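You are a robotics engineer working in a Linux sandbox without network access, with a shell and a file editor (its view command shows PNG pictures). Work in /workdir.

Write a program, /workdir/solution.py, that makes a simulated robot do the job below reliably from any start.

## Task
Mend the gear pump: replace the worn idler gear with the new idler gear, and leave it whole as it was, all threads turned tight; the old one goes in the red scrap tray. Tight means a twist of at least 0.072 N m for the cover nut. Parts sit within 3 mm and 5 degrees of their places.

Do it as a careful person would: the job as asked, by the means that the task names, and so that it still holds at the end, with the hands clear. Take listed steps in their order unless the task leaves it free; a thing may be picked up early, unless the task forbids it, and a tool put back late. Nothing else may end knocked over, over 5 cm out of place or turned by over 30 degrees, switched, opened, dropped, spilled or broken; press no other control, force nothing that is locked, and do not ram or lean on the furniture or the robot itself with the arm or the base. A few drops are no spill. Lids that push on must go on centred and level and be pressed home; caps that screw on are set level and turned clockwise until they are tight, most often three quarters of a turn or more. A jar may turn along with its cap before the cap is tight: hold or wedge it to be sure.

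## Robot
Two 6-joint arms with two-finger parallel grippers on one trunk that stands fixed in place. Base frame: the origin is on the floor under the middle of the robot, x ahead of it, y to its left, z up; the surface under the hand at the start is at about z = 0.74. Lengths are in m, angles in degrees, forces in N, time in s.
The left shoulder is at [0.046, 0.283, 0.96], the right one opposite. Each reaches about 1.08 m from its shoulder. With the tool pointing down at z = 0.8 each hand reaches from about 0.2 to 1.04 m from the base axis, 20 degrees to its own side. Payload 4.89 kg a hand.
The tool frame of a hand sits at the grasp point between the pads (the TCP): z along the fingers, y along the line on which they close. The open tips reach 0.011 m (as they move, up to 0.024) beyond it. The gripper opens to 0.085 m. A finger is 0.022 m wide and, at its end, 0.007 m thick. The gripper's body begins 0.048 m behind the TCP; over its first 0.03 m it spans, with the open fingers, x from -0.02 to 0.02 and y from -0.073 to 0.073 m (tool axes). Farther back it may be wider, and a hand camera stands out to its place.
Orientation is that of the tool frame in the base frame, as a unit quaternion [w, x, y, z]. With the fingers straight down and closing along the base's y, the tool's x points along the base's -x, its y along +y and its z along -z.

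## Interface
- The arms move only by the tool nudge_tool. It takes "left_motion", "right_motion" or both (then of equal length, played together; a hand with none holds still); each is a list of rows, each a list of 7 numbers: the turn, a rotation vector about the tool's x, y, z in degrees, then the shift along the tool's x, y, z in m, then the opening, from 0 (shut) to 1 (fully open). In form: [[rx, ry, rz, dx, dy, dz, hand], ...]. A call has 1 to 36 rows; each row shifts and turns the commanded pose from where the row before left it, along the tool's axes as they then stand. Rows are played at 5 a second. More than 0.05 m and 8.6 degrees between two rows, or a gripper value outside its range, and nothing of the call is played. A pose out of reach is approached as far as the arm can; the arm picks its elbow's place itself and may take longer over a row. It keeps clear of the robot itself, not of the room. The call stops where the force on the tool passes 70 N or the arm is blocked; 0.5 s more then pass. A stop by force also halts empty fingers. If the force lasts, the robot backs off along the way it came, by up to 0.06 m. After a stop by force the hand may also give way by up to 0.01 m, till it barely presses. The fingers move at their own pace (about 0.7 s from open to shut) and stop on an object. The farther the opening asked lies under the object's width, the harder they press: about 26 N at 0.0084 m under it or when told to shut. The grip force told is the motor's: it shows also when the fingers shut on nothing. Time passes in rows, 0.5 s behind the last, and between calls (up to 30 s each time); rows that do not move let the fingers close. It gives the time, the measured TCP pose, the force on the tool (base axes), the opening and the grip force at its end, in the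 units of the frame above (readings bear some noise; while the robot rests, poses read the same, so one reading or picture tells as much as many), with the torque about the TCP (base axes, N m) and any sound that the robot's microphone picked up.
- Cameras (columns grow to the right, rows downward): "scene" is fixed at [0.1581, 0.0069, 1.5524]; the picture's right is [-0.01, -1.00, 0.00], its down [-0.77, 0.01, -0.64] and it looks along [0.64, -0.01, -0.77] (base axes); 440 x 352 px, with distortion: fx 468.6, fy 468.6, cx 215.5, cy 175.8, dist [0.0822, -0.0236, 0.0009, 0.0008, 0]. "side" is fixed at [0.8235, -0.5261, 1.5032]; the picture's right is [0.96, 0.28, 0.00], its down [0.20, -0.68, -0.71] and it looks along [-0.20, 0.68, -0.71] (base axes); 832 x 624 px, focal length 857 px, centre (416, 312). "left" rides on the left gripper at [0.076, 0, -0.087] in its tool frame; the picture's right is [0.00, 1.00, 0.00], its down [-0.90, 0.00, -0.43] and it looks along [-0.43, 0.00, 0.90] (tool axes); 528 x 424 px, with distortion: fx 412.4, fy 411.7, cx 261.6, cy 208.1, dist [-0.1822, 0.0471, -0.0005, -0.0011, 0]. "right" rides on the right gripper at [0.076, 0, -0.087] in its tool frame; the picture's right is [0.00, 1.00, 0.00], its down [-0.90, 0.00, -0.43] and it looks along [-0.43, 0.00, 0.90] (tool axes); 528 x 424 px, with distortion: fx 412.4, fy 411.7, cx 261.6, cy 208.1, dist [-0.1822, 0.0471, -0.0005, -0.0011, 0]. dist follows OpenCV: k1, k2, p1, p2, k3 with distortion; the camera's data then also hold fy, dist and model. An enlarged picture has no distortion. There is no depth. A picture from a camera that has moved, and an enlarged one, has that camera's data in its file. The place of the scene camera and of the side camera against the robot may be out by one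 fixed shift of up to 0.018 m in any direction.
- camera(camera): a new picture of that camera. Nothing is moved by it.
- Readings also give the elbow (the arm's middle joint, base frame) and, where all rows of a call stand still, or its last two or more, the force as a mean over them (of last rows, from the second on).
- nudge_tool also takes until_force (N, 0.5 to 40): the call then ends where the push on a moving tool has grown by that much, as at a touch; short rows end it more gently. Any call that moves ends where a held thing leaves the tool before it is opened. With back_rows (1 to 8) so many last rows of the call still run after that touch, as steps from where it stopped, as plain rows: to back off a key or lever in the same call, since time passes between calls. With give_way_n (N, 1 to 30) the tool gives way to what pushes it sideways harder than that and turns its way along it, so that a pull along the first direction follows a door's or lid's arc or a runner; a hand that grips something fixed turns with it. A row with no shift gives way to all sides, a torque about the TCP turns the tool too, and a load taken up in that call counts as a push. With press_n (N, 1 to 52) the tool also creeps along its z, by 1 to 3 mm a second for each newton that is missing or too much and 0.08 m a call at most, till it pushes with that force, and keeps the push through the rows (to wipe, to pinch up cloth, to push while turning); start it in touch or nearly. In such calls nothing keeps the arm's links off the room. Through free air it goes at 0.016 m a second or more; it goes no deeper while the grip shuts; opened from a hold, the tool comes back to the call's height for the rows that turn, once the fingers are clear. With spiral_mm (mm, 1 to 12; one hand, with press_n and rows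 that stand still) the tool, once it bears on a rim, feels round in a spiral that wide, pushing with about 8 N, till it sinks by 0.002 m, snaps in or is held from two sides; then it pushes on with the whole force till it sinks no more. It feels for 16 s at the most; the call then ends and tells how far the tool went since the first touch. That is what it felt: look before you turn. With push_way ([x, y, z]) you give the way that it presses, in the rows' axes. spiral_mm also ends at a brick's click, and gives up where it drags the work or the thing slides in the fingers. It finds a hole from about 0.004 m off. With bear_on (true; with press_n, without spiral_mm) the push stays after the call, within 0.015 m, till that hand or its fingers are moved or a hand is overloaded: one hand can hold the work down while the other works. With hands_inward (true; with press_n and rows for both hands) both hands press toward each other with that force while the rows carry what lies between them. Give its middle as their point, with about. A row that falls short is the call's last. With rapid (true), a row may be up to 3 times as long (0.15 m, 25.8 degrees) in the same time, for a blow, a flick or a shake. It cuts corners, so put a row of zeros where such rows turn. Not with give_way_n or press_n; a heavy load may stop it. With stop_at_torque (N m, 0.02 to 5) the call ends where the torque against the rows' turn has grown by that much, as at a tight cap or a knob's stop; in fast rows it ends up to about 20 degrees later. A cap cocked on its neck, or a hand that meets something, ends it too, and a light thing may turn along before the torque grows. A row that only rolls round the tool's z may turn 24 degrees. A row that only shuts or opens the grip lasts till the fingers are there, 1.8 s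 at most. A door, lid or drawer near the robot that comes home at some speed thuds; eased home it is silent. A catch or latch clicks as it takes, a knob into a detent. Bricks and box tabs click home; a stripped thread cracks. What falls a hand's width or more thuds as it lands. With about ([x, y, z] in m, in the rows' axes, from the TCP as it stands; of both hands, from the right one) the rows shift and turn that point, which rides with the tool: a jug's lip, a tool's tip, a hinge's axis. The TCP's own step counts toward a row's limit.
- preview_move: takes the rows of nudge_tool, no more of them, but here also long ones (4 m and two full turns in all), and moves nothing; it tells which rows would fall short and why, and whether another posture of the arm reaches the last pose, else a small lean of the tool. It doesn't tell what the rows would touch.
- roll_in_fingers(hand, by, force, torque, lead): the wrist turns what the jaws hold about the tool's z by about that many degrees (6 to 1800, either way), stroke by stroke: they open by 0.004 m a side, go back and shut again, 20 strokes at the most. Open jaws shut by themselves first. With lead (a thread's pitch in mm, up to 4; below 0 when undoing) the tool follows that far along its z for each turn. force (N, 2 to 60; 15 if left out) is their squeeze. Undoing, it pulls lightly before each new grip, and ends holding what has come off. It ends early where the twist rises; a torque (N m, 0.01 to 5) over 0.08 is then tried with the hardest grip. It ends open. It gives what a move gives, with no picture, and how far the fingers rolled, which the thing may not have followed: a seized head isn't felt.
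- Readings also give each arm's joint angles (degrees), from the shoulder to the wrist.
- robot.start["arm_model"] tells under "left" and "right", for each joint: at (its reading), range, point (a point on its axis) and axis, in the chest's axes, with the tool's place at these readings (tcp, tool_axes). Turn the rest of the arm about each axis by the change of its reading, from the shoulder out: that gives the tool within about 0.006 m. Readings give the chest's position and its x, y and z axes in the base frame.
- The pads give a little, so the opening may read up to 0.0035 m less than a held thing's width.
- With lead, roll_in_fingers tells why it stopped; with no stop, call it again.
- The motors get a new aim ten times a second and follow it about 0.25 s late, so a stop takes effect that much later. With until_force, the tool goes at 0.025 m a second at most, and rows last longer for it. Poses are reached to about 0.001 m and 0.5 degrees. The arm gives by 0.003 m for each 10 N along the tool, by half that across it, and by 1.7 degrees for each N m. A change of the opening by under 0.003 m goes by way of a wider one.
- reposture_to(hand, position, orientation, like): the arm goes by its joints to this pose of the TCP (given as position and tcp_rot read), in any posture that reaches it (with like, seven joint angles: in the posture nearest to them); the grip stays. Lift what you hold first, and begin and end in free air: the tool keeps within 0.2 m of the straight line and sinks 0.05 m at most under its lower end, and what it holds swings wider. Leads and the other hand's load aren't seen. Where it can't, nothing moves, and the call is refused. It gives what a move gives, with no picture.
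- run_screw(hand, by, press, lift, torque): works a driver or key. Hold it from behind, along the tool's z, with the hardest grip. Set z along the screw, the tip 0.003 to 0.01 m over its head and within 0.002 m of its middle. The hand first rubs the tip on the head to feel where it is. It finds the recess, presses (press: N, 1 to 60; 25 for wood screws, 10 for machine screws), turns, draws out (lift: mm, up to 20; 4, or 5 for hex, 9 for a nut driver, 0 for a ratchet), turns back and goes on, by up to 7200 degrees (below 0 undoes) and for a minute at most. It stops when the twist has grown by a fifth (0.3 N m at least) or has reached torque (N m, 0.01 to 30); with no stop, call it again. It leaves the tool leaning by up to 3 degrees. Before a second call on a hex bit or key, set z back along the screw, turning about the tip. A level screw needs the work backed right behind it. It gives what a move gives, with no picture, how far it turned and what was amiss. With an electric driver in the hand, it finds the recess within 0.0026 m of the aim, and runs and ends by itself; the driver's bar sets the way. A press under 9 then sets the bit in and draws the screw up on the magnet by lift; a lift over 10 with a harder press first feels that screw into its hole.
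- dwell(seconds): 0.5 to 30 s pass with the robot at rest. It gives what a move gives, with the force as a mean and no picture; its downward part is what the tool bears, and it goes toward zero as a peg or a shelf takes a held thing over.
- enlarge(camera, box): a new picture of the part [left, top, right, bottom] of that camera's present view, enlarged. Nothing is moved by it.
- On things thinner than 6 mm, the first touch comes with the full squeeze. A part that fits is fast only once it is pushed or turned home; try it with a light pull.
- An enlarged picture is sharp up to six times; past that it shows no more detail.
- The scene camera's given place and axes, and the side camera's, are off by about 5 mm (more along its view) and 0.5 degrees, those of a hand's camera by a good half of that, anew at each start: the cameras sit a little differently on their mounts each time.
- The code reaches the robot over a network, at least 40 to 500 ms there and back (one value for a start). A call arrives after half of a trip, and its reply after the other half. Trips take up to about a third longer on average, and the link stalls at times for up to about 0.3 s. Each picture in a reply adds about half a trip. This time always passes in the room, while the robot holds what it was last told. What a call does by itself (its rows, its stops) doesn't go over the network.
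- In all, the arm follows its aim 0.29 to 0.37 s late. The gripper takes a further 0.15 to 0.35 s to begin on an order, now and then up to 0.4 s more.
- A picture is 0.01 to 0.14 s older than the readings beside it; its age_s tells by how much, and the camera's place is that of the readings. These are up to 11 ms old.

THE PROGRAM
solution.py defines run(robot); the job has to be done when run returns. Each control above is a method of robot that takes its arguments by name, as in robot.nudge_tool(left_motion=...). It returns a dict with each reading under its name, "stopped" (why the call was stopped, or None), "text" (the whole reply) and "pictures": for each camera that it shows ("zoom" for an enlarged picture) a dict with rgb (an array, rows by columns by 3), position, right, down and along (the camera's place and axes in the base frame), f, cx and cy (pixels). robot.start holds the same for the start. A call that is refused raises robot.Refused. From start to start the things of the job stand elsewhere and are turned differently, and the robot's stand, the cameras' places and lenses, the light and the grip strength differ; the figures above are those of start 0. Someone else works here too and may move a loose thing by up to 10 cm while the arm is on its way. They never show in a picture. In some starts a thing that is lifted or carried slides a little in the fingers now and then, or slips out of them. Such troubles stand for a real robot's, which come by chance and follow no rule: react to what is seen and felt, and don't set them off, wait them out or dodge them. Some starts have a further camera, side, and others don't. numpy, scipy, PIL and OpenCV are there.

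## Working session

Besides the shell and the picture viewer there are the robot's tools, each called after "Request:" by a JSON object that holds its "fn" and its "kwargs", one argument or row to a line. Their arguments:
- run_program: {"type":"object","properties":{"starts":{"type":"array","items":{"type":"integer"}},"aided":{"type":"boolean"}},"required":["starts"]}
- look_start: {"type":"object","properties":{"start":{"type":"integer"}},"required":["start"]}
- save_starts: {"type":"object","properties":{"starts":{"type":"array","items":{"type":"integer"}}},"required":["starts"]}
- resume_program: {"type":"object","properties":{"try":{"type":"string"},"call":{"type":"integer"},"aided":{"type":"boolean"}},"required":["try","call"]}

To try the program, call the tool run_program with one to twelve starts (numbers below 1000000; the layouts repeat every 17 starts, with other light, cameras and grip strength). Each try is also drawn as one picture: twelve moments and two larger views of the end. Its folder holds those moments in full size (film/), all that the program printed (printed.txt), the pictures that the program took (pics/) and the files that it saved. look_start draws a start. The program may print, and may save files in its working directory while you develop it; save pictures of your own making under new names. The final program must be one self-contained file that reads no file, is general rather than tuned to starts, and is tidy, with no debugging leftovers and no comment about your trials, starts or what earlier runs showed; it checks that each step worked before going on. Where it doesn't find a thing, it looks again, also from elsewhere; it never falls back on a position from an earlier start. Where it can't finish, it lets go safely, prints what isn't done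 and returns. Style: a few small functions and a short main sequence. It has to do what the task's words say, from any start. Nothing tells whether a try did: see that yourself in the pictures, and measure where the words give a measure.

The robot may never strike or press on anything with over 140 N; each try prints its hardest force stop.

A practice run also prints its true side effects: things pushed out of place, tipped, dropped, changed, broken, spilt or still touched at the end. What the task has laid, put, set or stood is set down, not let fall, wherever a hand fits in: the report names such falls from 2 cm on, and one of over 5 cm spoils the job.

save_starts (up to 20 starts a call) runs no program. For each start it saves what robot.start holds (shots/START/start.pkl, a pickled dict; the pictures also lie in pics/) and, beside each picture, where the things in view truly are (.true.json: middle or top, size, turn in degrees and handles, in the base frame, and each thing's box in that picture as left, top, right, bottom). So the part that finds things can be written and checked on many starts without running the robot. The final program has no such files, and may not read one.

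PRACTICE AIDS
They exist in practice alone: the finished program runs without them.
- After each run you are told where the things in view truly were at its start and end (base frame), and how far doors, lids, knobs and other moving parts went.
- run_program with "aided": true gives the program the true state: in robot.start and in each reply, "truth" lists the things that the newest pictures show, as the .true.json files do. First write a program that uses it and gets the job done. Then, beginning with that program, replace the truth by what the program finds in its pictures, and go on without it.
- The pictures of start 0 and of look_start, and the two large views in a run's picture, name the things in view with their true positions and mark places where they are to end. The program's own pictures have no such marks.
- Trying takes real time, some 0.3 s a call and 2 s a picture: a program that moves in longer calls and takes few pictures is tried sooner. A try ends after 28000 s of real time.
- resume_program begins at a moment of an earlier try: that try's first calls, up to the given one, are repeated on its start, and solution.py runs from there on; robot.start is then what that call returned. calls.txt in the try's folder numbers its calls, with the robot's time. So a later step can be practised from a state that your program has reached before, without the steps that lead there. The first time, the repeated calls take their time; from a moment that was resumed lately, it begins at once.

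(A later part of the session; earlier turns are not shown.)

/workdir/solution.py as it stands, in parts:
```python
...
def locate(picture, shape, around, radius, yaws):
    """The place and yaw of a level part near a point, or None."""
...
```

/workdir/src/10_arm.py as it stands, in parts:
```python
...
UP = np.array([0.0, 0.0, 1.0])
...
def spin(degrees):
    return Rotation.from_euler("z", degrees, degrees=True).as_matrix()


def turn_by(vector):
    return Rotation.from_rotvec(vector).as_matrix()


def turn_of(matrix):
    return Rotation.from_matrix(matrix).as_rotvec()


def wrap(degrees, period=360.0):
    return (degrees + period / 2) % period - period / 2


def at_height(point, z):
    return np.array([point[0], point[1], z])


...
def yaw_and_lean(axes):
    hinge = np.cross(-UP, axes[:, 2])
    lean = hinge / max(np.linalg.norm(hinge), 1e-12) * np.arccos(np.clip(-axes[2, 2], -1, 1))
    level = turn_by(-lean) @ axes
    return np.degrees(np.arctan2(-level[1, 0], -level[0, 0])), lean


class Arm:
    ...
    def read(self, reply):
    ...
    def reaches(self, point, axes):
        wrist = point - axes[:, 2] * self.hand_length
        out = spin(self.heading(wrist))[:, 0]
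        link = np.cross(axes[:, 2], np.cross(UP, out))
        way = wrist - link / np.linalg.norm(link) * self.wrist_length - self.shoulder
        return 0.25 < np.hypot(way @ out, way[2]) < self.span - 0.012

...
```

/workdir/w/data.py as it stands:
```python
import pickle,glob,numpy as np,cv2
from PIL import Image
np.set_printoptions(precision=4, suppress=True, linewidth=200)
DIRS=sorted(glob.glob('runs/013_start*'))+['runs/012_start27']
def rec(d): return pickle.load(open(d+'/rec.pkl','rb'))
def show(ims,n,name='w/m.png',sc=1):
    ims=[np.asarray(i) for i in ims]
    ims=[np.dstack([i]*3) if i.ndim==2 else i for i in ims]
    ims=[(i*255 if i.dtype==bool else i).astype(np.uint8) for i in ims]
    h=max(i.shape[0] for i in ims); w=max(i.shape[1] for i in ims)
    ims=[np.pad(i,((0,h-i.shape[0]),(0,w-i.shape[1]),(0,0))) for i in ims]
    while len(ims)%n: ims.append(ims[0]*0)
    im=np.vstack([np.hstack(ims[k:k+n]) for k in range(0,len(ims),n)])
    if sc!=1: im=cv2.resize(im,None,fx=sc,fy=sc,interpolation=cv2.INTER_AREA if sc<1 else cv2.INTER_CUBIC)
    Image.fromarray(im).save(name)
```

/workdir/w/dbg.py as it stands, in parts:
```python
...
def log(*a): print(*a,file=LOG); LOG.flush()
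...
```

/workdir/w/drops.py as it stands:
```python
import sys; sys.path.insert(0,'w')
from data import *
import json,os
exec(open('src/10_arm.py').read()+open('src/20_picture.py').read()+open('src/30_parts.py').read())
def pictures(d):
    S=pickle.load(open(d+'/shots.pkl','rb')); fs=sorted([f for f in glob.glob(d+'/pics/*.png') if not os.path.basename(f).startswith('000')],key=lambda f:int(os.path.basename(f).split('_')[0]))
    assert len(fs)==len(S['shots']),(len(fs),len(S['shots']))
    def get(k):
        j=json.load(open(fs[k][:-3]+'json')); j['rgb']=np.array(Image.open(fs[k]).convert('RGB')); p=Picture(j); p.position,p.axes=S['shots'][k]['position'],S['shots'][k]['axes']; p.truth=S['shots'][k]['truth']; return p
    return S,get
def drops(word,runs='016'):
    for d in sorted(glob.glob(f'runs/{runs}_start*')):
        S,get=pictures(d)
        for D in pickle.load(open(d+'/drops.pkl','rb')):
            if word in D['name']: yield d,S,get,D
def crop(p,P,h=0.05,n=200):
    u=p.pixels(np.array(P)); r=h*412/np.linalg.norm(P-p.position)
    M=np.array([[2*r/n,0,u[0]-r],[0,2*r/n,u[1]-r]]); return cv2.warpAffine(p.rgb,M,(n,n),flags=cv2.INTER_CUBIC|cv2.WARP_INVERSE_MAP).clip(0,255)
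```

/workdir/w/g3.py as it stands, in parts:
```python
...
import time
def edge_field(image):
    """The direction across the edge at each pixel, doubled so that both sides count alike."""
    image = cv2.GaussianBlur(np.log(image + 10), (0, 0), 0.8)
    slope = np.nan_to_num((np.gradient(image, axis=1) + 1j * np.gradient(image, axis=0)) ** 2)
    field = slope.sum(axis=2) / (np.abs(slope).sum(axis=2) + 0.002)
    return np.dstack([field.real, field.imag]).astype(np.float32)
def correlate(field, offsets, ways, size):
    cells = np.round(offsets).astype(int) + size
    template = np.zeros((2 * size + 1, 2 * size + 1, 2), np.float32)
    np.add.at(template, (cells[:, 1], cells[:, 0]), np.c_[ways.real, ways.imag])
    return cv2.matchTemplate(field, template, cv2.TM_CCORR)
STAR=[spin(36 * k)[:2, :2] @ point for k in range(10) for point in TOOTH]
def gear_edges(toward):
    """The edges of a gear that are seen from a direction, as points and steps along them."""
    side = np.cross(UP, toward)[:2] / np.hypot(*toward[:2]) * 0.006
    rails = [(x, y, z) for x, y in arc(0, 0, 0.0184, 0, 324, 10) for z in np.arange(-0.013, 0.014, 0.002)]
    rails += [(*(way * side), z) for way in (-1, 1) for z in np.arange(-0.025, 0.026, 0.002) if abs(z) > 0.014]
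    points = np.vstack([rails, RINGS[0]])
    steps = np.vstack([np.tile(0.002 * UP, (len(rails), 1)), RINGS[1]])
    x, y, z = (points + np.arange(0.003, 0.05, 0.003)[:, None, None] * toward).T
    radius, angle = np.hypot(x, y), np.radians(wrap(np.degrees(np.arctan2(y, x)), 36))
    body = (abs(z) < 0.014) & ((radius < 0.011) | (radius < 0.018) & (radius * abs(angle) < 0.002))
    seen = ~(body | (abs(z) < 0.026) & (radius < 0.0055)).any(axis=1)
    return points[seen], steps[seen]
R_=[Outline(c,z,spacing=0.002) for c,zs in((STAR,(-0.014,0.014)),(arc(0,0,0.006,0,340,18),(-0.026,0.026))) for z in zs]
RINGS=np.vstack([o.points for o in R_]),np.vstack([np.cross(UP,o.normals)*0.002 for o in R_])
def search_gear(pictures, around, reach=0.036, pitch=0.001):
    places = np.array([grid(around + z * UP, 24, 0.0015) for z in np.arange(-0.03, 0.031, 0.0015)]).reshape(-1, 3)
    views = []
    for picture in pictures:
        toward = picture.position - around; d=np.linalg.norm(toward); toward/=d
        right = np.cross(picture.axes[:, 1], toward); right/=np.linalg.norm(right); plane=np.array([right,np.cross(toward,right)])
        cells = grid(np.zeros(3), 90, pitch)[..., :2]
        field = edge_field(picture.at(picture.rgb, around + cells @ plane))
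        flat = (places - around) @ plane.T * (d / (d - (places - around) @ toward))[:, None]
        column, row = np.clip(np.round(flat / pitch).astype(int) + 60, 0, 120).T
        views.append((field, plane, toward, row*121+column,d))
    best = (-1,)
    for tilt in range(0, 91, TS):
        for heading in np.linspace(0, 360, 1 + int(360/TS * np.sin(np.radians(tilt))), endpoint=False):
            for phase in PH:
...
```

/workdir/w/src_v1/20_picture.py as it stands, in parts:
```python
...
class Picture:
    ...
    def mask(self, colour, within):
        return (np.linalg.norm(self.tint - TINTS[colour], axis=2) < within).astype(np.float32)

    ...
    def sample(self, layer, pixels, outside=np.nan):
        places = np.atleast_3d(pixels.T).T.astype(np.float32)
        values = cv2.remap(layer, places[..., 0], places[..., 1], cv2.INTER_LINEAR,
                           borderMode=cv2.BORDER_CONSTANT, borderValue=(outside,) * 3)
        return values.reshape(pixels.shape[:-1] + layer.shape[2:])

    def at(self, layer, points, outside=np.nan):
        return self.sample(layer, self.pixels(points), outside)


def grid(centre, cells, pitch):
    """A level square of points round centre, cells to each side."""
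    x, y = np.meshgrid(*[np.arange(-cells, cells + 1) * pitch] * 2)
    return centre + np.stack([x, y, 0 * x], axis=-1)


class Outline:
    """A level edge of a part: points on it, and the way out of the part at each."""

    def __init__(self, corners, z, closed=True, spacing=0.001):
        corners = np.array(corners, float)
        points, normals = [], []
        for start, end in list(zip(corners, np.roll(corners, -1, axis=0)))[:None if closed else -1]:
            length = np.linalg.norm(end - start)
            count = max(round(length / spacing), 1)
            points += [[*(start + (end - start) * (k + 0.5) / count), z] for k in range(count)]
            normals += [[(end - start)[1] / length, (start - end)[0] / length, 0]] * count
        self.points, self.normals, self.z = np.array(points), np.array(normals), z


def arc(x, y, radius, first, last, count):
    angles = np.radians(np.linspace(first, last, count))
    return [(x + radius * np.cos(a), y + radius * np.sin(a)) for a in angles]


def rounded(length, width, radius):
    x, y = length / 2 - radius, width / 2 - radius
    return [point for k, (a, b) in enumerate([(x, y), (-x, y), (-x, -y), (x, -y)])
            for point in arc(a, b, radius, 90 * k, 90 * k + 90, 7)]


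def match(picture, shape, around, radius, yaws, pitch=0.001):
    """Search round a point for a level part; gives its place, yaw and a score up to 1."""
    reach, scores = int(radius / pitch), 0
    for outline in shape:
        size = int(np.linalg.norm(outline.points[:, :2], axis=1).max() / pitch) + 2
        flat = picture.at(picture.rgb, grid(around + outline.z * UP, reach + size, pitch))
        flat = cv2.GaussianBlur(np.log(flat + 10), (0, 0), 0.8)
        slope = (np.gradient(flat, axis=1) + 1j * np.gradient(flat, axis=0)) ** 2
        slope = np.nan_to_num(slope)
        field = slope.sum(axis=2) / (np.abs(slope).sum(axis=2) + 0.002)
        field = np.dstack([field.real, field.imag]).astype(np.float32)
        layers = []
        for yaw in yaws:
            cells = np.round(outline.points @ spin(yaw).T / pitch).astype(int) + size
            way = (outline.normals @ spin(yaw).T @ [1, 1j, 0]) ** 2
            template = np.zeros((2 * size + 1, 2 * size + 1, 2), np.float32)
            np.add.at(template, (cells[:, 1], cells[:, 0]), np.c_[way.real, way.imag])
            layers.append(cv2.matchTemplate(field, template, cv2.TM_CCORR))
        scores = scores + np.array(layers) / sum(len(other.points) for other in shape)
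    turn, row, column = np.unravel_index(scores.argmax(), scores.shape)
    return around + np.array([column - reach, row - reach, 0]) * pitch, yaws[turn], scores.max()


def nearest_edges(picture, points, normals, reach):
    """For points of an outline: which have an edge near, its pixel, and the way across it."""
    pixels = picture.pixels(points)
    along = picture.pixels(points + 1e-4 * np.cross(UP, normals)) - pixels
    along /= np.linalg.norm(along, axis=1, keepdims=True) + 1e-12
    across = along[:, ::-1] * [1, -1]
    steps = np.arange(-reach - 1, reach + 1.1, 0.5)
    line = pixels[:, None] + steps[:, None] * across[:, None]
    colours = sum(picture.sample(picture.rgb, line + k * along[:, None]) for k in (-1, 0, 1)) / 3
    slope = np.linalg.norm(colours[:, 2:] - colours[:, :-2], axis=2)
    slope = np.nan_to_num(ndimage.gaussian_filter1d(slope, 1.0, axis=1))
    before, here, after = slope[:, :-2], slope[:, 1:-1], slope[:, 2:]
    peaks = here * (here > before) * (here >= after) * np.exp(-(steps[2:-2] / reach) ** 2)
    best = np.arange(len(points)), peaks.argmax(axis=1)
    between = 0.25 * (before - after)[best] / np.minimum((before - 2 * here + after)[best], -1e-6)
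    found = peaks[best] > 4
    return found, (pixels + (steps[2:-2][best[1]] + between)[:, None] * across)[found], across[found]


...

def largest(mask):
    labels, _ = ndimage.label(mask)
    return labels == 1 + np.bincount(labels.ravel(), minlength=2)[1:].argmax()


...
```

```bash
cd /workdir && rm -rf w/src_v2 && cp -r src w/src_v2 && python3 - <<'E'
s=open('src/20_picture.py').read()
old=s[s.index('def match('):s.index('def nearest_edges(')]
new='''def edge_field(image):
    """The way across the edge at each pixel, its angle doubled so that both sides count alike."""
    image = cv2.GaussianBlur(np.log(image + 10), (0, 0), 0.8)
    slope = np.nan_to_num((np.gradient(image, axis=1) + 1j * np.gradient(image, axis=0)) ** 2)
    field = slope.sum(axis=2) / (np.abs(slope).sum(axis=2) + 0.002)
    return np.dstack([field.real, field.imag]).astype(np.float32)


def correlate(field, offsets, ways, size):
    """How well edges at these offsets, with these doubled ways, lie on the field at each shift."""
    cells = np.round(offsets).astype(int) + size
    template = np.zeros((2 * size + 1, 2 * size + 1, 2), np.float32)
    np.add.at(template, (cells[:, 1], cells[:, 0]), np.c_[ways.real, ways.imag])
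    return cv2.matchTemplate(field, template, cv2.TM_CCORR)


def match(picture, shape, around, radius, yaws, pitch=0.001):
    """Search round a point for a level part; gives its place, yaw and a score up to 1."""
    reach, scores = int(radius / pitch), 0
    for outline in shape:
        size = int(np.linalg.norm(outline.points[:, :2], axis=1).max() / pitch) + 2
        field = edge_field(picture.at(picture.rgb, grid(around + outline.z * UP, reach + size, pitch)))
        layers = [correlate(field, outline.points @ turn.T / pitch, (outline.normals @ turn.T @ [1, 1j, 0]) ** 2, size)
                  for turn in map(spin, yaws)]
        scores = scores + np.array(layers) / sum(len(other.points) for other in shape)
    turn, row, column = np.unravel_index(scores.argmax(), scores.shape)
    return around + np.array([column - reach, row - reach, 0]) * pitch, yaws[turn], scores.max()


def search(pictures, edges, around, poses, step):
    """Search round a point for a small part in any of some poses; gives a score, its middle and its axes."""
    shifts = np.mgrid[-22:23, -22:23, -22:23].reshape(3, -1).T * step
    scores = np.zeros((len(poses), len(shifts)), np.float32)
    for picture in pictures:
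        distance = np.linalg.norm(picture.position - around)
        toward = (picture.position - around) / distance
        right = unit(np.cross(picture.axes[:, 1], toward))
        plane = np.array([right, np.cross(toward, right)])

        def cells(points):
            return points @ plane.T * (1000 * distance / (distance - points @ toward))[:, None]

        field = edge_field(picture.at(picture.rgb, around + grid(0, 90, 0.001)[..., :2] @ plane))
        column, row = np.clip(np.round(cells(shifts)).astype(int) + 60, 0, 120).T
        for score, axes in zip(scores, poses):
            points, along = edges(toward @ axes)
            ways = along @ axes.T @ plane.T @ [1j, -1]
            layer = correlate(field, cells(points @ axes.T), ways ** 2 / (abs(ways) + 1e-9) / abs(ways).sum(), 30)
            score += ndimage.maximum_filter(layer, int(step / 0.0007))[row, column] / len(pictures)
    pose, shift = np.unravel_index(scores.argmax(), scores.shape)
    return scores.max(), around + shifts[shift], poses[pose]


'''
s=s.replace(old,new)
s=s.replace('''def largest(mask):''','''def locate(pictures, shape, around, radius, yaws, tilt=0.0):
    """The place and axes of a nearly level part near a point, or None."""
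    matches = [match(picture, shape, around, radius, yaws) for picture in pictures]
    if min(score for *_, score in matches) < 0.25:
        return None
    place, axes, share = fit(pictures, shape, [found[:2] for found in matches], [0.003, 0.003, 0.005, tilt, tilt, 0.1])
    return (place, axes) if share > 0.45 else None


def largest(mask):''')
open('src/20_picture.py','w').write(s)
s=open('src/10_arm.py').read()
s=s.replace('''def at_height(''','''def unit(vector):
    return vector / max(np.linalg.norm(vector), 1e-12)


def at_height(''')
s=s.replace('''    hinge = np.cross(-UP, axes[:, 2])
    lean = hinge / max(np.linalg.norm(hinge), 1e-12) * np.arccos(np.clip(-axes[2, 2], -1, 1))''','''    lean = unit(np.cross(-UP, axes[:, 2])) * np.arccos(np.clip(-axes[2, 2], -1, 1))''')
s=s.replace('''        link = np.cross(axes[:, 2], np.cross(UP, out))
        way = wrist - link / np.linalg.norm(link) * self.wrist_length - self.shoulder
        return 0.25 < np.hypot(way @ out, way[2]) < self.span - 0.012''','''        way = wrist - unit(np.cross(axes[:, 2], np.cross(UP, out))) * self.wrist_length - self.shoulder
        roll = wrap(yaw_and_lean(axes)[0] - self.heading(wrist))
        return abs(roll) < 160 and 0.25 < np.hypot(way @ out, way[2]) < self.span - 0.012''')
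open('src/10_arm.py','w').write(s)
E
cat > src/30_parts.py <<'E'


# The parts. Heights count from a part's foot; the pump's x runs along its cover's long side.
BENCH_HEIGHT = 0.74
BODY_TOP, COVER_TOP, BLOCK_TOP, TRAY_FLOOR = 0.078, 0.086, 0.036, 0.004
STUDS = [(0.04, 0.03), (-0.04, -0.03), (0.04, -0.03), (-0.04, 0.03)]
THREAD = 0.0069  # how high a nut stands where its thread begins
POCKET = 0.0155  # from the pump's middle to either gear's
TEETH_TOP, SHAFT = 0.04, 0.012
TOOTH = [(0.0112, -0.00215), (0.0153, -0.00195), (0.0184, -0.0007)]
TOOTH += [(radius, -side) for radius, side in TOOTH[::-1]]
TEETH = [spin(36 * k)[:2, :2] @ point for k in range(10) for point in TOOTH]
PHASES = np.arange(0, 36, 3)
WAYS = np.array(arc(0, 0, 1, 0, 345, 24))


def cover_shape(foot):
    return [Outline(rounded(0.1002, 0.0802, 0.01), foot + 0.008),
            Outline(rounded(0.0544, 0.0233, 0.009), foot + 0.0188)]


COVER = cover_shape(0)
PUMP = cover_shape(BODY_TOP) + [Outline(rounded(0.1492, 0.1094, 0.0005), 0.007)]
GEAR = [Outline(TEETH, TEETH_TOP)]


def yaw_of(axes):
    return np.degrees(np.arctan2(axes[1, 0], axes[0, 0]))


def upright(axes):
    return axes[2, 2] > np.cos(np.radians(14))


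class Part:
    """A loose part: its home in the pump, and its middle and axes as last seen or left.

    It is gripped by a width, with the fingertips a gap above a ledge; it looks the same when
    turned by its period, and it may be turned by its play while it is eased into its home.
    """

    gap, ends = 0.001, (1,)

    def __init__(self, name, home, yaw):
        self.name, self.home, self.known, self.tried = name, home, True, []
        self.middle, self.axes = home + self.half * UP, spin(yaw)

    @property
    def foot(self):
        return self.middle - self.half * self.axes[:, 2]


class Nut(Part):
    half, radius, size, width, ledge, gap, period, play = 0.009, 0.007, (0.02, 0.02), 0.013, 0, 0.0025, 60, 6
    SKIN = np.array([(*point, z - 0.009) for radius, z, sides in
                     [(0.008, 0.0004, 24), (0.0075, 0.0138, 6), (0.0056, 0.0163, 12), (0.0042, 0.0184, 12),
                      (0.002, 0.0197, 6)] for point in arc(0, 0, radius, 0, 360, sides + 1)])

    @staticmethod
    def dark_patch(picture, point):
        """How far the dark patch nearest to a point reaches in the picture, in each of the WAYS."""
        steps = np.linspace(-0.03, 0.03, 201) * picture.focal[0] / np.linalg.norm(point - picture.position)
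        pixels = picture.pixels(point) + np.stack(np.meshgrid(steps, steps), axis=-1)
        value = picture.sample(picture.rgb, pixels, 128).max(axis=2)
        dark = ndimage.binary_fill_holes(value < 0.6 * np.percentile(value, 3) + 0.4 * np.median(value))
        core = ndimage.distance_transform_edt(dark) > 11
        if not core.any():
            return None
        labels, _ = ndimage.label(core)
        nearest = labels[core][np.linalg.norm(np.argwhere(core) - 100, axis=1).argmin()]
        return (pixels[dark & (ndimage.distance_transform_edt(labels != nearest) < 17)] @ WAYS.T).max(axis=0)

    def fit(self, pictures, reaches, around, starts, free):
        """The middle and axes that best explain the dark patches, and the miss in pixels."""
        def misses(values):
            change = values[:6] * free
            points = around + change[:3] + self.SKIN @ turn_by(change[3:]).T
            return np.concatenate([(picture.pixels(points) @ WAYS.T).max(axis=0) + values[6] - reach
                                   for picture, reach in zip(pictures, reaches)] + [values[6:]])

        best = min((least_squares(misses, [0, 0, 0, *turn_of(start), 0], loss="soft_l1", f_scale=0.5, max_nfev=30)
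                    for start in starts), key=lambda result: result.cost)
        change = best.x[:6] * free
        return around + change[:3], turn_by(change[3:]), np.abs(best.fun).mean()

    def see(self, pictures, around):
        reaches = [self.dark_patch(picture, around) for picture in pictures]
        if any(reach is None for reach in reaches):
            return None
        standing = [spin(yaw) for yaw in (0, 20, 40)]
        lying = [spin(yaw) @ turn_by([0, 1.6, 0]) for yaw in range(0, 360, 90)]
        middle, axes, miss = self.fit(pictures, reaches, around, standing + lying, [0.01, 0.01, 0.01, 1, 1, 1])
        if axes[2, 2] > 0.9:
            level = around if abs(middle[2] - around[2]) < 0.0035 else middle
            middle, axes, _ = self.fit(pictures, reaches, level, standing, [0.01, 0.01, 0, 0, 0, 1])
        self.score = miss
        return (middle, axes) if miss < 1.2 else None


class Cover(Part):
    half, radius, size, width, ledge, period, play = 0.004, 0.04, (0.1, 0.08), 0.023, 0.008, 180, 1

    def see(self, pictures, around):
        for level in (0, 0.01, 0.02):
            found = locate(pictures, COVER, around + (level - self.half) * UP, 0.045, np.arange(0, 180, 3), 0.1)
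            if found:
                return found[0] + self.half * found[1][:, 2], found[1]


class Gear(Part):
    half, radius, size, width, ledge, period, play = 0.026, 0.018, (0.04, 0.04), SHAFT, TEETH_TOP, 36, 9
    ends = (1, -1)
    RIMS = [Outline(TEETH, z, 0.002) for z in (-0.014, 0.014)]
    RIMS += [Outline(arc(0, 0, SHAFT / 2, 0, 340, 18), z, 0.002) for z in (-0.026, 0.026)]
    POSES = [spin(heading) @ turn_by([0, np.radians(tilt), 0]) @ spin(phase) for tilt in range(0, 91, 15)
             for heading in np.linspace(0, 360, 1 + int(24 * np.sin(np.radians(tilt))), endpoint=False)
             for phase in (0, 12, 24)]
    NUDGES = [turn_by(np.radians([x, y, 0])) @ spin(phase) for x in range(-12, 13, 4) for y in range(-12, 13, 4)
              for phase in range(-18, 18, 6)]

    def __init__(self, name, home, yaw, rusty):
        super().__init__(name, home, yaw)
        self.rusty = rusty

    def edges(self, toward):
        """The gear's edges that are seen from a direction: points on them, and the way along them."""
        side = unit(np.cross(UP, toward))[:2] * SHAFT / 2
        rails = [(x, y, z) for x, y in arc(0, 0, 0.0184, 0, 324, 10) for z in np.arange(-0.013, 0.014, 0.002)]
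        rails += [(*(way * side), end * z) for way in (-1, 1) for end in (-1, 1) for z in np.arange(0.015, 0.026, 0.002)]
        points = np.vstack([rails] + [rim.points for rim in self.RIMS])
        along = np.vstack([[UP] * len(rails)] + [np.cross(UP, rim.normals) for rim in self.RIMS])
        x, y, z = (points + np.arange(0.003, 0.05, 0.003)[:, None, None] * toward).T
        radius, angle = np.hypot(x, y), np.radians(wrap(np.degrees(np.arctan2(y, x)), 36))
        teeth = (abs(z) < 0.014) & ((radius < 0.011) | (radius < 0.018) & (radius * abs(angle) < 0.002))
        seen = ~(teeth | (abs(z) < 0.026) & (radius < 0.0055)).any(axis=1)
        return points[seen], along[seen]

    def standing(self, pictures, around):
        found = locate(pictures, GEAR, around - self.half * UP, 0.02, PHASES)
        return found and (found[0] + self.half * UP, found[1])

    def see(self, pictures, around):
        found = self.standing(pictures, around)
        self.score = -1
        if not found:
            _, middle, axes = search(pictures, self.edges, around, self.POSES, 0.0015)
            score, middle, axes = search(pictures, self.edges, middle, [axes @ nudge for nudge in self.NUDGES], 0.0007)
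            self.score = score
            if score < 0.0:
                return None
            found = upright(axes) and self.standing(pictures, middle) or (middle, axes)
        self.rust = np.mean([rust(picture, found[0] + 0.012 * UP) for picture in pictures])
        return found


def rust(picture, point):
    """The share of rust round a point."""
    return picture.at(picture.mask("rust", 0.25), grid(point, 12, 0.001), 0).mean()
E
sed -i 's/def __init__(self, corners, z, closed=True, spacing=0.001):/def __init__(self, corners, z, spacing=0.001):/; s/in list(zip(corners, np.roll(corners, -1, axis=0)))\[:None if closed else -1\]:/in zip(corners, np.roll(corners, -1, axis=0)):/' src/20_picture.py
cat > w/t_see.py <<'E'
exec(open('w/drops.py').read())
import time
rng=np.random.default_rng(1); word=sys.argv[1]; ims=[]
part={'gear':Gear('g',UP,0,0),'nut':Nut('n',UP,0),'pump cover':Cover('c',UP,0)}[word]
for d,S,get,D in drops(word):
    if not D['truth'] or D['truth']['centre'][2]<0.7: continue
    P=[get(D['first']+k) for k in (2,3)]; T=np.array(D['truth']['centre']); t0=time.time()
    lev=S['pump'][2]+(0.082 if T[2]>0.8 else 0)+part.half
    f=part.see(P,at_height(T+rng.uniform(-1,1,3)*part.radius*0.8,lev)); s=getattr(part,'score',0); r=getattr(part,'rust',0); dt=time.time()-t0
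    a=rng.uniform(0,6.28); part.score=9; part.rust=0
    f2=part.see(P,at_height(T,lev)+(0.045+part.radius)*np.array([np.cos(a),np.sin(a),0]))
    print(d[-7:],D['name'][:4],'true tilt',D['truth']['tilt'],'z',T[2],'|',f and (((f[0]-T)*1000).round(1),round(np.degrees(np.arccos(f[1][2,2])))),'s',round(float(s),2),'rust',round(float(r),2),'| beside',f2 and round(np.linalg.norm(f2[0]-T)*1000),round(float(part.score),2),round(float(part.rust),2),round(dt,1),flush=True)
E
(python3 w/t_see.py gear > w/o_gear.txt 2>&1 &) ; python3 w/t_see.py nut | cut -c1-140; python3 w/t_see.py 'pump cover' | cut -c1-140; sleep 60; cat w/o_gear.txt
```

```text
_start0 cove true tilt 0 z 0.75 | (array([ 0.2,  0.1, -1.5]), 0) s 0.25 rust 0.0 | beside None 6.04 0.0 0.1
_start0 cove true tilt 0 z 0.758 | (array([ 0.8,  0.4, -2.7]), 0) s 0.82 rust 0.0 | beside None 15.67 0.0 0.2
_start0 cove true tilt 0 z 0.842 | None s 1.43 rust 0.0 | beside None 2.99 0.0 0.2
_start0 cove true tilt 0 z 0.842 | (array([ 1. ,  1.4, -6.6]), 0) s 0.95 rust 0.0 | beside None 12.97 0.0 0.2
_start0 pump true tilt 0 z 0.749 | (array([-0.2, -0.1, -5.6]), 0) s 0.0 rust 0.0 | beside None 9.0 0.0 0.5
start12 pump true tilt 0 z 0.749 | (array([-0.4, -0.7, -5.8]), 0) s 9.0 rust 0.0 | beside None 9.0 0.0 0.7
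start14 pump true tilt 0 z 0.749 | (array([ 0.4, -0.2, -5.5]), 0) s 9.0 rust 0.0 | beside None 9.0 0.0 0.6
start17 pump true tilt 0 z 0.749 | (array([-0.1,  0. , -6.1]), 0) s 9.0 rust 0.0 | beside None 9.0 0.0 0.6
start25 pump true tilt 0 z 0.749 | (array([ 0.3, -0.2, -5. ]), 0) s 9.0 rust 0.0 | beside None 9.0 0.0 0.6
_start3 pump true tilt 0 z 0.749 | (array([-0.2, -0.7, -4.9]), 0) s 9.0 rust 0.0 | beside None 9.0 0.0 0.6
_start4 pump true tilt 0 z 0.749 | (array([ 0. , -0.4, -5. ]), 0) s 9.0 rust 0.0 | beside None 9.0 0.0 0.6
_start5 pump true tilt 0 z 0.749 | (array([ 0.4,  0.2, -5.5]), 0) s 9.0 rust 0.0 | beside None 9.0 0.0 0.6
_start9 pump true tilt 0 z 0.749 | (array([ 0.4, -0.2, -5.7]), 0) s 9.0 rust 0.0 | beside None 9.0 0.0 0.6
_start0 worn true tilt 79 z 0.828 | (array([ 0.2, -0.3, -0.9]), 103) s 0.46 rust 0.86 | beside 60 0.22 0.0 4.1
_start0 new  true tilt 88 z 0.766 | (array([ 0.7, -0.7, -0.5]), 81) s 0.49 rust 0.0 | beside 76 0.28 0.54 4.6
start12 worn true tilt 0 z 0.77 | (array([-0.4,  0.2, -0.3]), 0) s -1.0 rust 0.55 | beside 68 0.28 0.0 0.1
start12 new  true tilt 124 z 0.829 | (array([-51.8,  -1.1,  -9.9]), 94) s 0.32 rust 0.0 | beside 60 0.31 0.0 4.4
start14 worn true tilt 90 z 0.761 | (array([-0. , -0.5, -0.9]), 91) s 0.55 rust 0.74 | beside 16 0.31 0.34 3.7
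start14 new  true tilt 90 z 0.795 | (array([ 0.3, -1. , -1.2]), 90) s 0.57 rust 0.0 | beside 51 0.29 0.29 4.2
start17 worn true tilt 90 z 0.757 | (array([-0.2,  0.5, -0.5]), 94) s 0.57 rust 0.86 | beside 79 0.22 0.0 4.2
start17 new  true tilt 44 z 0.762 | (array([-0.2, -0.9, -0.6]), 47) s 0.49 rust 0.01 | beside 91 0.24 0.73 4.1
start25 worn true tilt 90 z 0.761 | (array([-0.1,  0.4, -1.8]), 90) s 0.49 rust 0.89 | beside 84 0.29 0.0 4.0
start25 new  true tilt 41 z 0.824 | (array([-27.4,   9.7,  28.1]), 60) s 0.24 rust 0.0 | beside 78 0.23 0.0 4.2
_start3 worn true tilt 0 z 0.77 | (array([-0.1, -0.3, -0.3]), 0) s -1.0 rust 0.56 | beside 81 0.25 0.0 0.1/workdir/w/t_see.py:12: RuntimeWarning: invalid value encountered in arccos
  print(d[-7:],D['name'][:4],'true tilt',D['truth']['tilt'],'z',T[2],'|',f and (((f[0]-T)*1000).round(1),round(np.degrees(np.arccos(f[1][2,2])))),'s',round(float(s),2),'rust',round(float(r),2),'| beside',f2 and round(np.linalg.norm(f2[0]-T)*1000),round(float(part.score),2),round(float(part.rust),2),round(dt,1),flush=True)
Traceback (most recent call last):
  File "/workdir/w/t_see.py", line 12, in <module>
    print(d[-7:],D['name'][:4],'true tilt',D['truth']['tilt'],'z',T[2],'|',f and (((f[0]-T)*1000).round(1),round(np.degrees(np.arccos(f[1][2,2])))),'s',round(float(s),2),'rust',round(float(r),2),'| beside',f2 and round(np.linalg.norm(f2[0]-T)*1000),round(float(part.score),2),round(float(part.rust),2),round(dt,1),flush=True)
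                                                                                                           ~~~~~^^^^^^^^^^^^^^^^^^^^^^^^^^^^^^^^^^
ValueError: cannot convert float NaN to integer
```

```bash
cd /workdir && sleep 45; tail -n +12 w/o_gear.txt | cut -c1-140; sed -i 's/np.arccos(f\[1\]\[2,2\])/np.arccos(min(1,f[1][2,2]))/; s/0.082 if T\[2\]>0.8 else 0/(0.086 if word=="nut" else 0.078) if T[2]>0.8 else 0/' w/t_see.py; sed -i 's/_, middle, axes = search(pictures, self.edges, around, self.POSES, 0.0015)/_, middle, axes = search(pictures, self.edges, around - 0.008 * UP, self.POSES, 0.0015)/' src/30_parts.py;  (python3 w/t_see.py gear > w/o_gear.txt 2>&1 &) ; python3 w/t_see.py nut | cut -c1-140|sed 's/rust 0.0//; s/array//; s/cove true//'; sleep 150; cat w/o_gear.txt | cut -c1-140
```

```text
_start3 new  true tilt 90 z 0.759 | (array([0.7, 0.1, 0.2]), 86) s 0.5 rust 0.0 | beside 23 0.3 0.0 4.1
_start4 worn true tilt 132 z 0.765 | (array([ 0.4, -1.3, -1.4]), 46) s 0.47 rust 0.64 | beside 90 0.31 0.0 4.0
_start4 new  true tilt 29 z 0.825 | (array([-12.6,  -0.4,  30.9]), 95) s 0.31 rust 0.0 | beside 99 0.26 0.0 4.0
_start5 worn true tilt 90 z 0.761 | (array([ 0.4,  0.6, -2.6]), 90) s 0.42 rust 0.69 | beside 27 0.28 0.15 3.9
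_start5 new  true tilt 25 z 0.825 | (array([-11. ,   7.4,  14.1]), 72) s 0.25 rust 0.0 | beside 57 0.21 0.0 3.9
_start9 worn true tilt 90 z 0.757 | (array([-0.1,  0.4, -1.9]), 86) s 0.43 rust 0.86 | beside 54 0.27 0.0 4.2
_start9 new  true tilt 90 z 0.759 | (array([-0.2, -0.8, -0.3]), 85) s 0.47 rust 0.0 | beside 18 0.22 0.0 4.0
_start0  tilt 0 z 0.75 | (([ 0.2,  0.1, -1.5]), 0) s 0.25  | beside None 6.04 0.0 0.2
_start0  tilt 0 z 0.758 | (([ 0.8,  0.4, -2.7]), 0) s 0.82  | beside None 15.67 0.0 0.2
_start0  tilt 0 z 0.842 | None s 1.45  | beside None 3.01 0.0 0.2
_start0  tilt 0 z 0.842 | (([ 1.1,  1.4, -7.5]), 0) s 0.98  | beside None 12.86 0.0 0.2
start11  tilt 0 z 0.75 | (([ 0. ,  0.5, -1.4]), 0) s 0.57  | beside None 4.18 0.0 0.2
start11  tilt 0 z 0.842 | (([ 0.3,  1. , -1.6]), 0) s 1.08  | beside None 1.47 0.0 0.2
start11  tilt 0 z 0.842 | (([-0. ,  0.9, -2.4]), 0) s 1.02  | beside None 11.59 0.0 0.2
start11  tilt 0 z 0.75 | (([ 0.6,  0.7, -1.4]), 0) s 0.47  | beside None 9.0 0.0 0.2
start12  tilt 0 z 0.75 | (([ 0.2,  0.8, -1.1]), 0) s 0.41  | beside None 4.47 0.0 0.2
start12  tilt 0 z 0.75 | (([ 0.2,  0.2, -1.1]), 0) s 0.29  | beside None 1.72 0.0 0.2
start12  tilt 0 z 0.75 | (([ 0.3,  0.1, -1.1]), 0) s 0.45  | beside 62 0.48 0.0 0.2
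start12  tilt 0 z 0.75 | (([-0.1,  0.6, -1.1]), 0) s 0.36  | beside None 7.79 0.0 0.2
start13  tilt 0 z 0.75 | (([-0.1,  1. , -0.7]), 0) s 0.44  | beside None 14.15 0.0 0.2
start13  tilt 0 z 0.842 | (([ 0. ,  1.6, -2.4]), 0) s 1.12  | beside None 1.96 0.0 0.2
start13  tilt 0 z 0.842 | (([ 0.4,  2.6, -6.7]), 0) s 1.06  | beside None 1.36 0.0 0.2
start13  tilt 0 z 0.75 | (([ 0.8,  0.6, -0.7]), 0) s 0.91  | beside None 6.25 0.0 0.2
start14  tilt 0 z 0.75 | (([ 0.3,  0.1, -1. ]), 0) s 0.4  | beside None 14.12 0.0 0.1
start14  tilt 0 z 0.75 | (([-0.4,  0.9, -1. ]), 0) s 0.5  | beside None 10.03 0.0 0.2
start14  tilt 0 z 0.842 | (([-0.7,  0.8, -1.6]), 0) s 1.16  | beside None 4.99 0.0 0.2
start14  tilt 97 z 0.747 | None s 2.51  | beside None 8.17 0.0 0.2
start17  tilt 0 z 0.842 | None s 1.32  | beside None 5.62 0.0 0.2
start17  tilt 0 z 0.75 | None s 2.68  | beside None 17.38 0.0 0.2
start17  tilt 0 z 0.75 | (([ 0.4,  0.1, -1.4]), 0) s 0.37  | beside None 3.77 0.0 0.1
start17  tilt 0 z 0.75 | (([-0.1, -0.3, -1.4]), 0) s 0.32  | beside None 11.27 0.0 0.2
start25  tilt 97 z 0.747 | (([ 0.8, -0.5, -0.6]), 96) s 0.52  | beside None 12.76 0.0 0.1
start25  tilt 0 z 0.842 | (([-0.3,  0.5, -2.1]), 0) s 1.06  | beside None 11.93 0.0 0.2
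start25  tilt 0 z 0.75 | (([ 0.1, -0.2, -1.3]), 0) s 0.32  | beside None 8.43 0.0 0.1
start25  tilt 0 z 0.842 | (([ 0.4,  0.5, -1.5]), 0) s 0.57  | beside None 4.81 0.0 0.2
_start3  tilt 0 z 0.75 | (([-0.4,  0.2, -0.8]), 0) s 0.44  | beside None 4.17 0.0 0.1
_start3  tilt 97 z 0.747 | None s 1.39  | beside None 12.43 0.0 0.2
_start3  tilt 0 z 0.75 | (([-0.2,  0.6, -0.8]), 0) s 0.44  | beside None 10.26 0.0 0.2
_start3  tilt 0 z 0.75 | (([ 0.1,  0.2, -0.8]), 0) s 0.43  | beside None 9.27 0.0 0.1
_start4  tilt 97 z 0.747 | None s 3.03  | beside None 8.26 0.0 0.2
_start4  tilt 0 z 0.75 | None s 2.46  | beside None 1.82 0.0 0.2
_start4  tilt 0 z 0.75 | (([-0.1,  0.4, -1.2]), 0) s 0.4  | beside None 6.23 0.0 0.2
_start4  tilt 0 z 0.75 | (([ 0.5,  0.1, -1.2]), 0) s 0.45  | beside None 9.0 0.0 0.2
_start5  tilt 0 z 0.75 | (([ 0.2,  0.9, -1.2]), 0) s 0.51  | beside None 7.71 0.0 0.2
_start5  tilt 97 z 0.747 | (([-1. ,  3. , -4.9]), 99) s 1.1  | beside None 3.25 0.0 0.1
_start5  tilt 0 z 0.75 | (([ 0.3,  1. , -1.2]), 0) s 0.46  | beside None 11.45 0.0 0.2
_start5  tilt 0 z 0.75 | (([-0.4,  0.5, -1.2]), 0) s 0.53  | beside None 9.92 0.0 0.2
_start7  tilt 0 z 0.842 | None s 1.36  | beside 61 1.08 0.0 0.1
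_start7  tilt 0 z 0.842 | (([-0.2,  0.6, -1.7]), 0) s 0.97  | beside None 3.32 0.0 0.2
_start7  tilt 0 z 0.75 | (([-0.2,  0.5, -1.2]), 0) s 0.27  | beside None 10.76 0.0 0.1
_start7  tilt 0 z 0.75 | (([-0.1, -0.2, -1.2]), 0) s 0.23  | beside None 5.92 0.0 0.2
_start9  tilt 0 z 0.75 | (([-0.3,  1. , -1.6]), 0) s 0.61  | beside None 7.29 0.0 0.2
_start9  tilt 0 z 0.75 | (([ 0.2,  0.8, -1.6]), 0) s 0.5  | beside None 2.17 0.0 0.1
_start9  tilt 97 z 0.747 | None s 1.69  | beside None 1.46 0.0 0.2
_start9  tilt 0 z 0.75 | (([ 0.2,  0.4, -1.6]), 0) s 0.61  | beside None 22.68 0.0 0.2
_start0 worn true tilt 79 z 0.828 | (array([ 1. , -0.4, -0.9]), 103) s 0.47 rust 0.85 | beside 56 0.22 0.0 4.2
_start0 new  true tilt 88 z 0.766 | (array([ 0.6, -0. , -1.6]), 81) s 0.49 rust 0.0 | beside 76 0.28 0.54 4.0
start12 worn true tilt 0 z 0.77 | (array([-0.4,  0.2, -0.3]), 0) s -1.0 rust 0.55 | beside 68 0.28 0.0 0.1
start12 new  true tilt 124 z 0.829 | (array([-0.4, -0.7,  0.2]), 56) s 0.45 rust 0.0 | beside 59 0.31 0.0 4.0
start14 worn true tilt 90 z 0.761 | (array([-0. , -0.5, -1.4]), 91) s 0.55 rust 0.74 | beside 36 0.28 0.22 4.0
start14 new  true tilt 90 z 0.795 | (array([ 0.3, -0.2,  0.2]), 86) s 0.56 rust 0.0 | beside 60 0.27 0.28 4.0
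start17 worn true tilt 90 z 0.757 | (array([-0.2,  0.5, -1. ]), 94) s 0.58 rust 0.86 | beside 84 0.22 0.0 3.6
start17 new  true tilt 44 z 0.762 | (array([-0.1, -0.1, -0.5]), 41) s 0.5 rust 0.01 | beside 79 0.26 0.58 3.7
start25 worn true tilt 90 z 0.761 | (array([-0.1,  0.4, -1. ]), 90) s 0.5 rust 0.89 | beside 84 0.3 0.0 3.5
start25 new  true tilt 41 z 0.824 | (array([ 0.2,  0. , -2.2]), 36) s 0.45 rust 0.0 | beside 101 0.19 0.0 3.6
_start3 worn true tilt 0 z 0.77 | (array([-0.1, -0.3, -0.3]), 0) s -1.0 rust 0.56 | beside 82 0.25 0.0 0.0
_start3 new  true tilt 90 z 0.759 | (array([ 0.7,  0.1, -0.3]), 86) s 0.5 rust 0.0 | beside 22 0.29 0.0 3.6
_start4 worn true tilt 132 z 0.765 | (array([ 0.4, -0.6, -1.8]), 46) s 0.46 rust 0.64 | beside 89 0.31 0.0 3.5
_start4 new  true tilt 29 z 0.825 | (array([ 0.8, -0.9, -0.7]), 25) s 0.4 rust 0.0 | beside 98 0.25 0.0 3.5
_start5 worn true tilt 90 z 0.761 | (array([-0.3, -0.8,  0.5]), 90) s 0.42 rust 0.69 | beside 28 0.29 0.09 3.7
_start5 new  true tilt 25 z 0.825 | (array([-1.2,  0.6, -1.9]), 27) s 0.39 rust 0.0 | beside 57 0.21 0.0 3.8
_start9 worn true tilt 90 z 0.757 | (array([-0.1,  0.4, -1.2]), 90) s 0.45 rust 0.86 | beside 55 0.27 0.0 3.8
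_start9 new  true tilt 90 z 0.759 | (array([ 0.4, -1.5, -2.2]), 92) s 0.46 rust 0.0 | beside 16 0.23 0.0 3.8
```

```bash
cd /workdir && cat > w/t_n2.py <<'E'
exec(open('w/drops.py').read())
ims=[]; L=[]
for d,S,get,D in drops('nut'):
    P=[get(D['first']+k) for k in (2,3)]; T=np.array(D['truth']['centre']); L.append((d,S['pump'],S['yaw'],P,T,D['truth']))
    for p in P: ims.append(crop(p,T,0.03,130))
pickle.dump(L,open('w/nutdrops.pkl','wb'))
show(ims,12)
E
python3 w/t_n2.py
```

```text
(no output)
```

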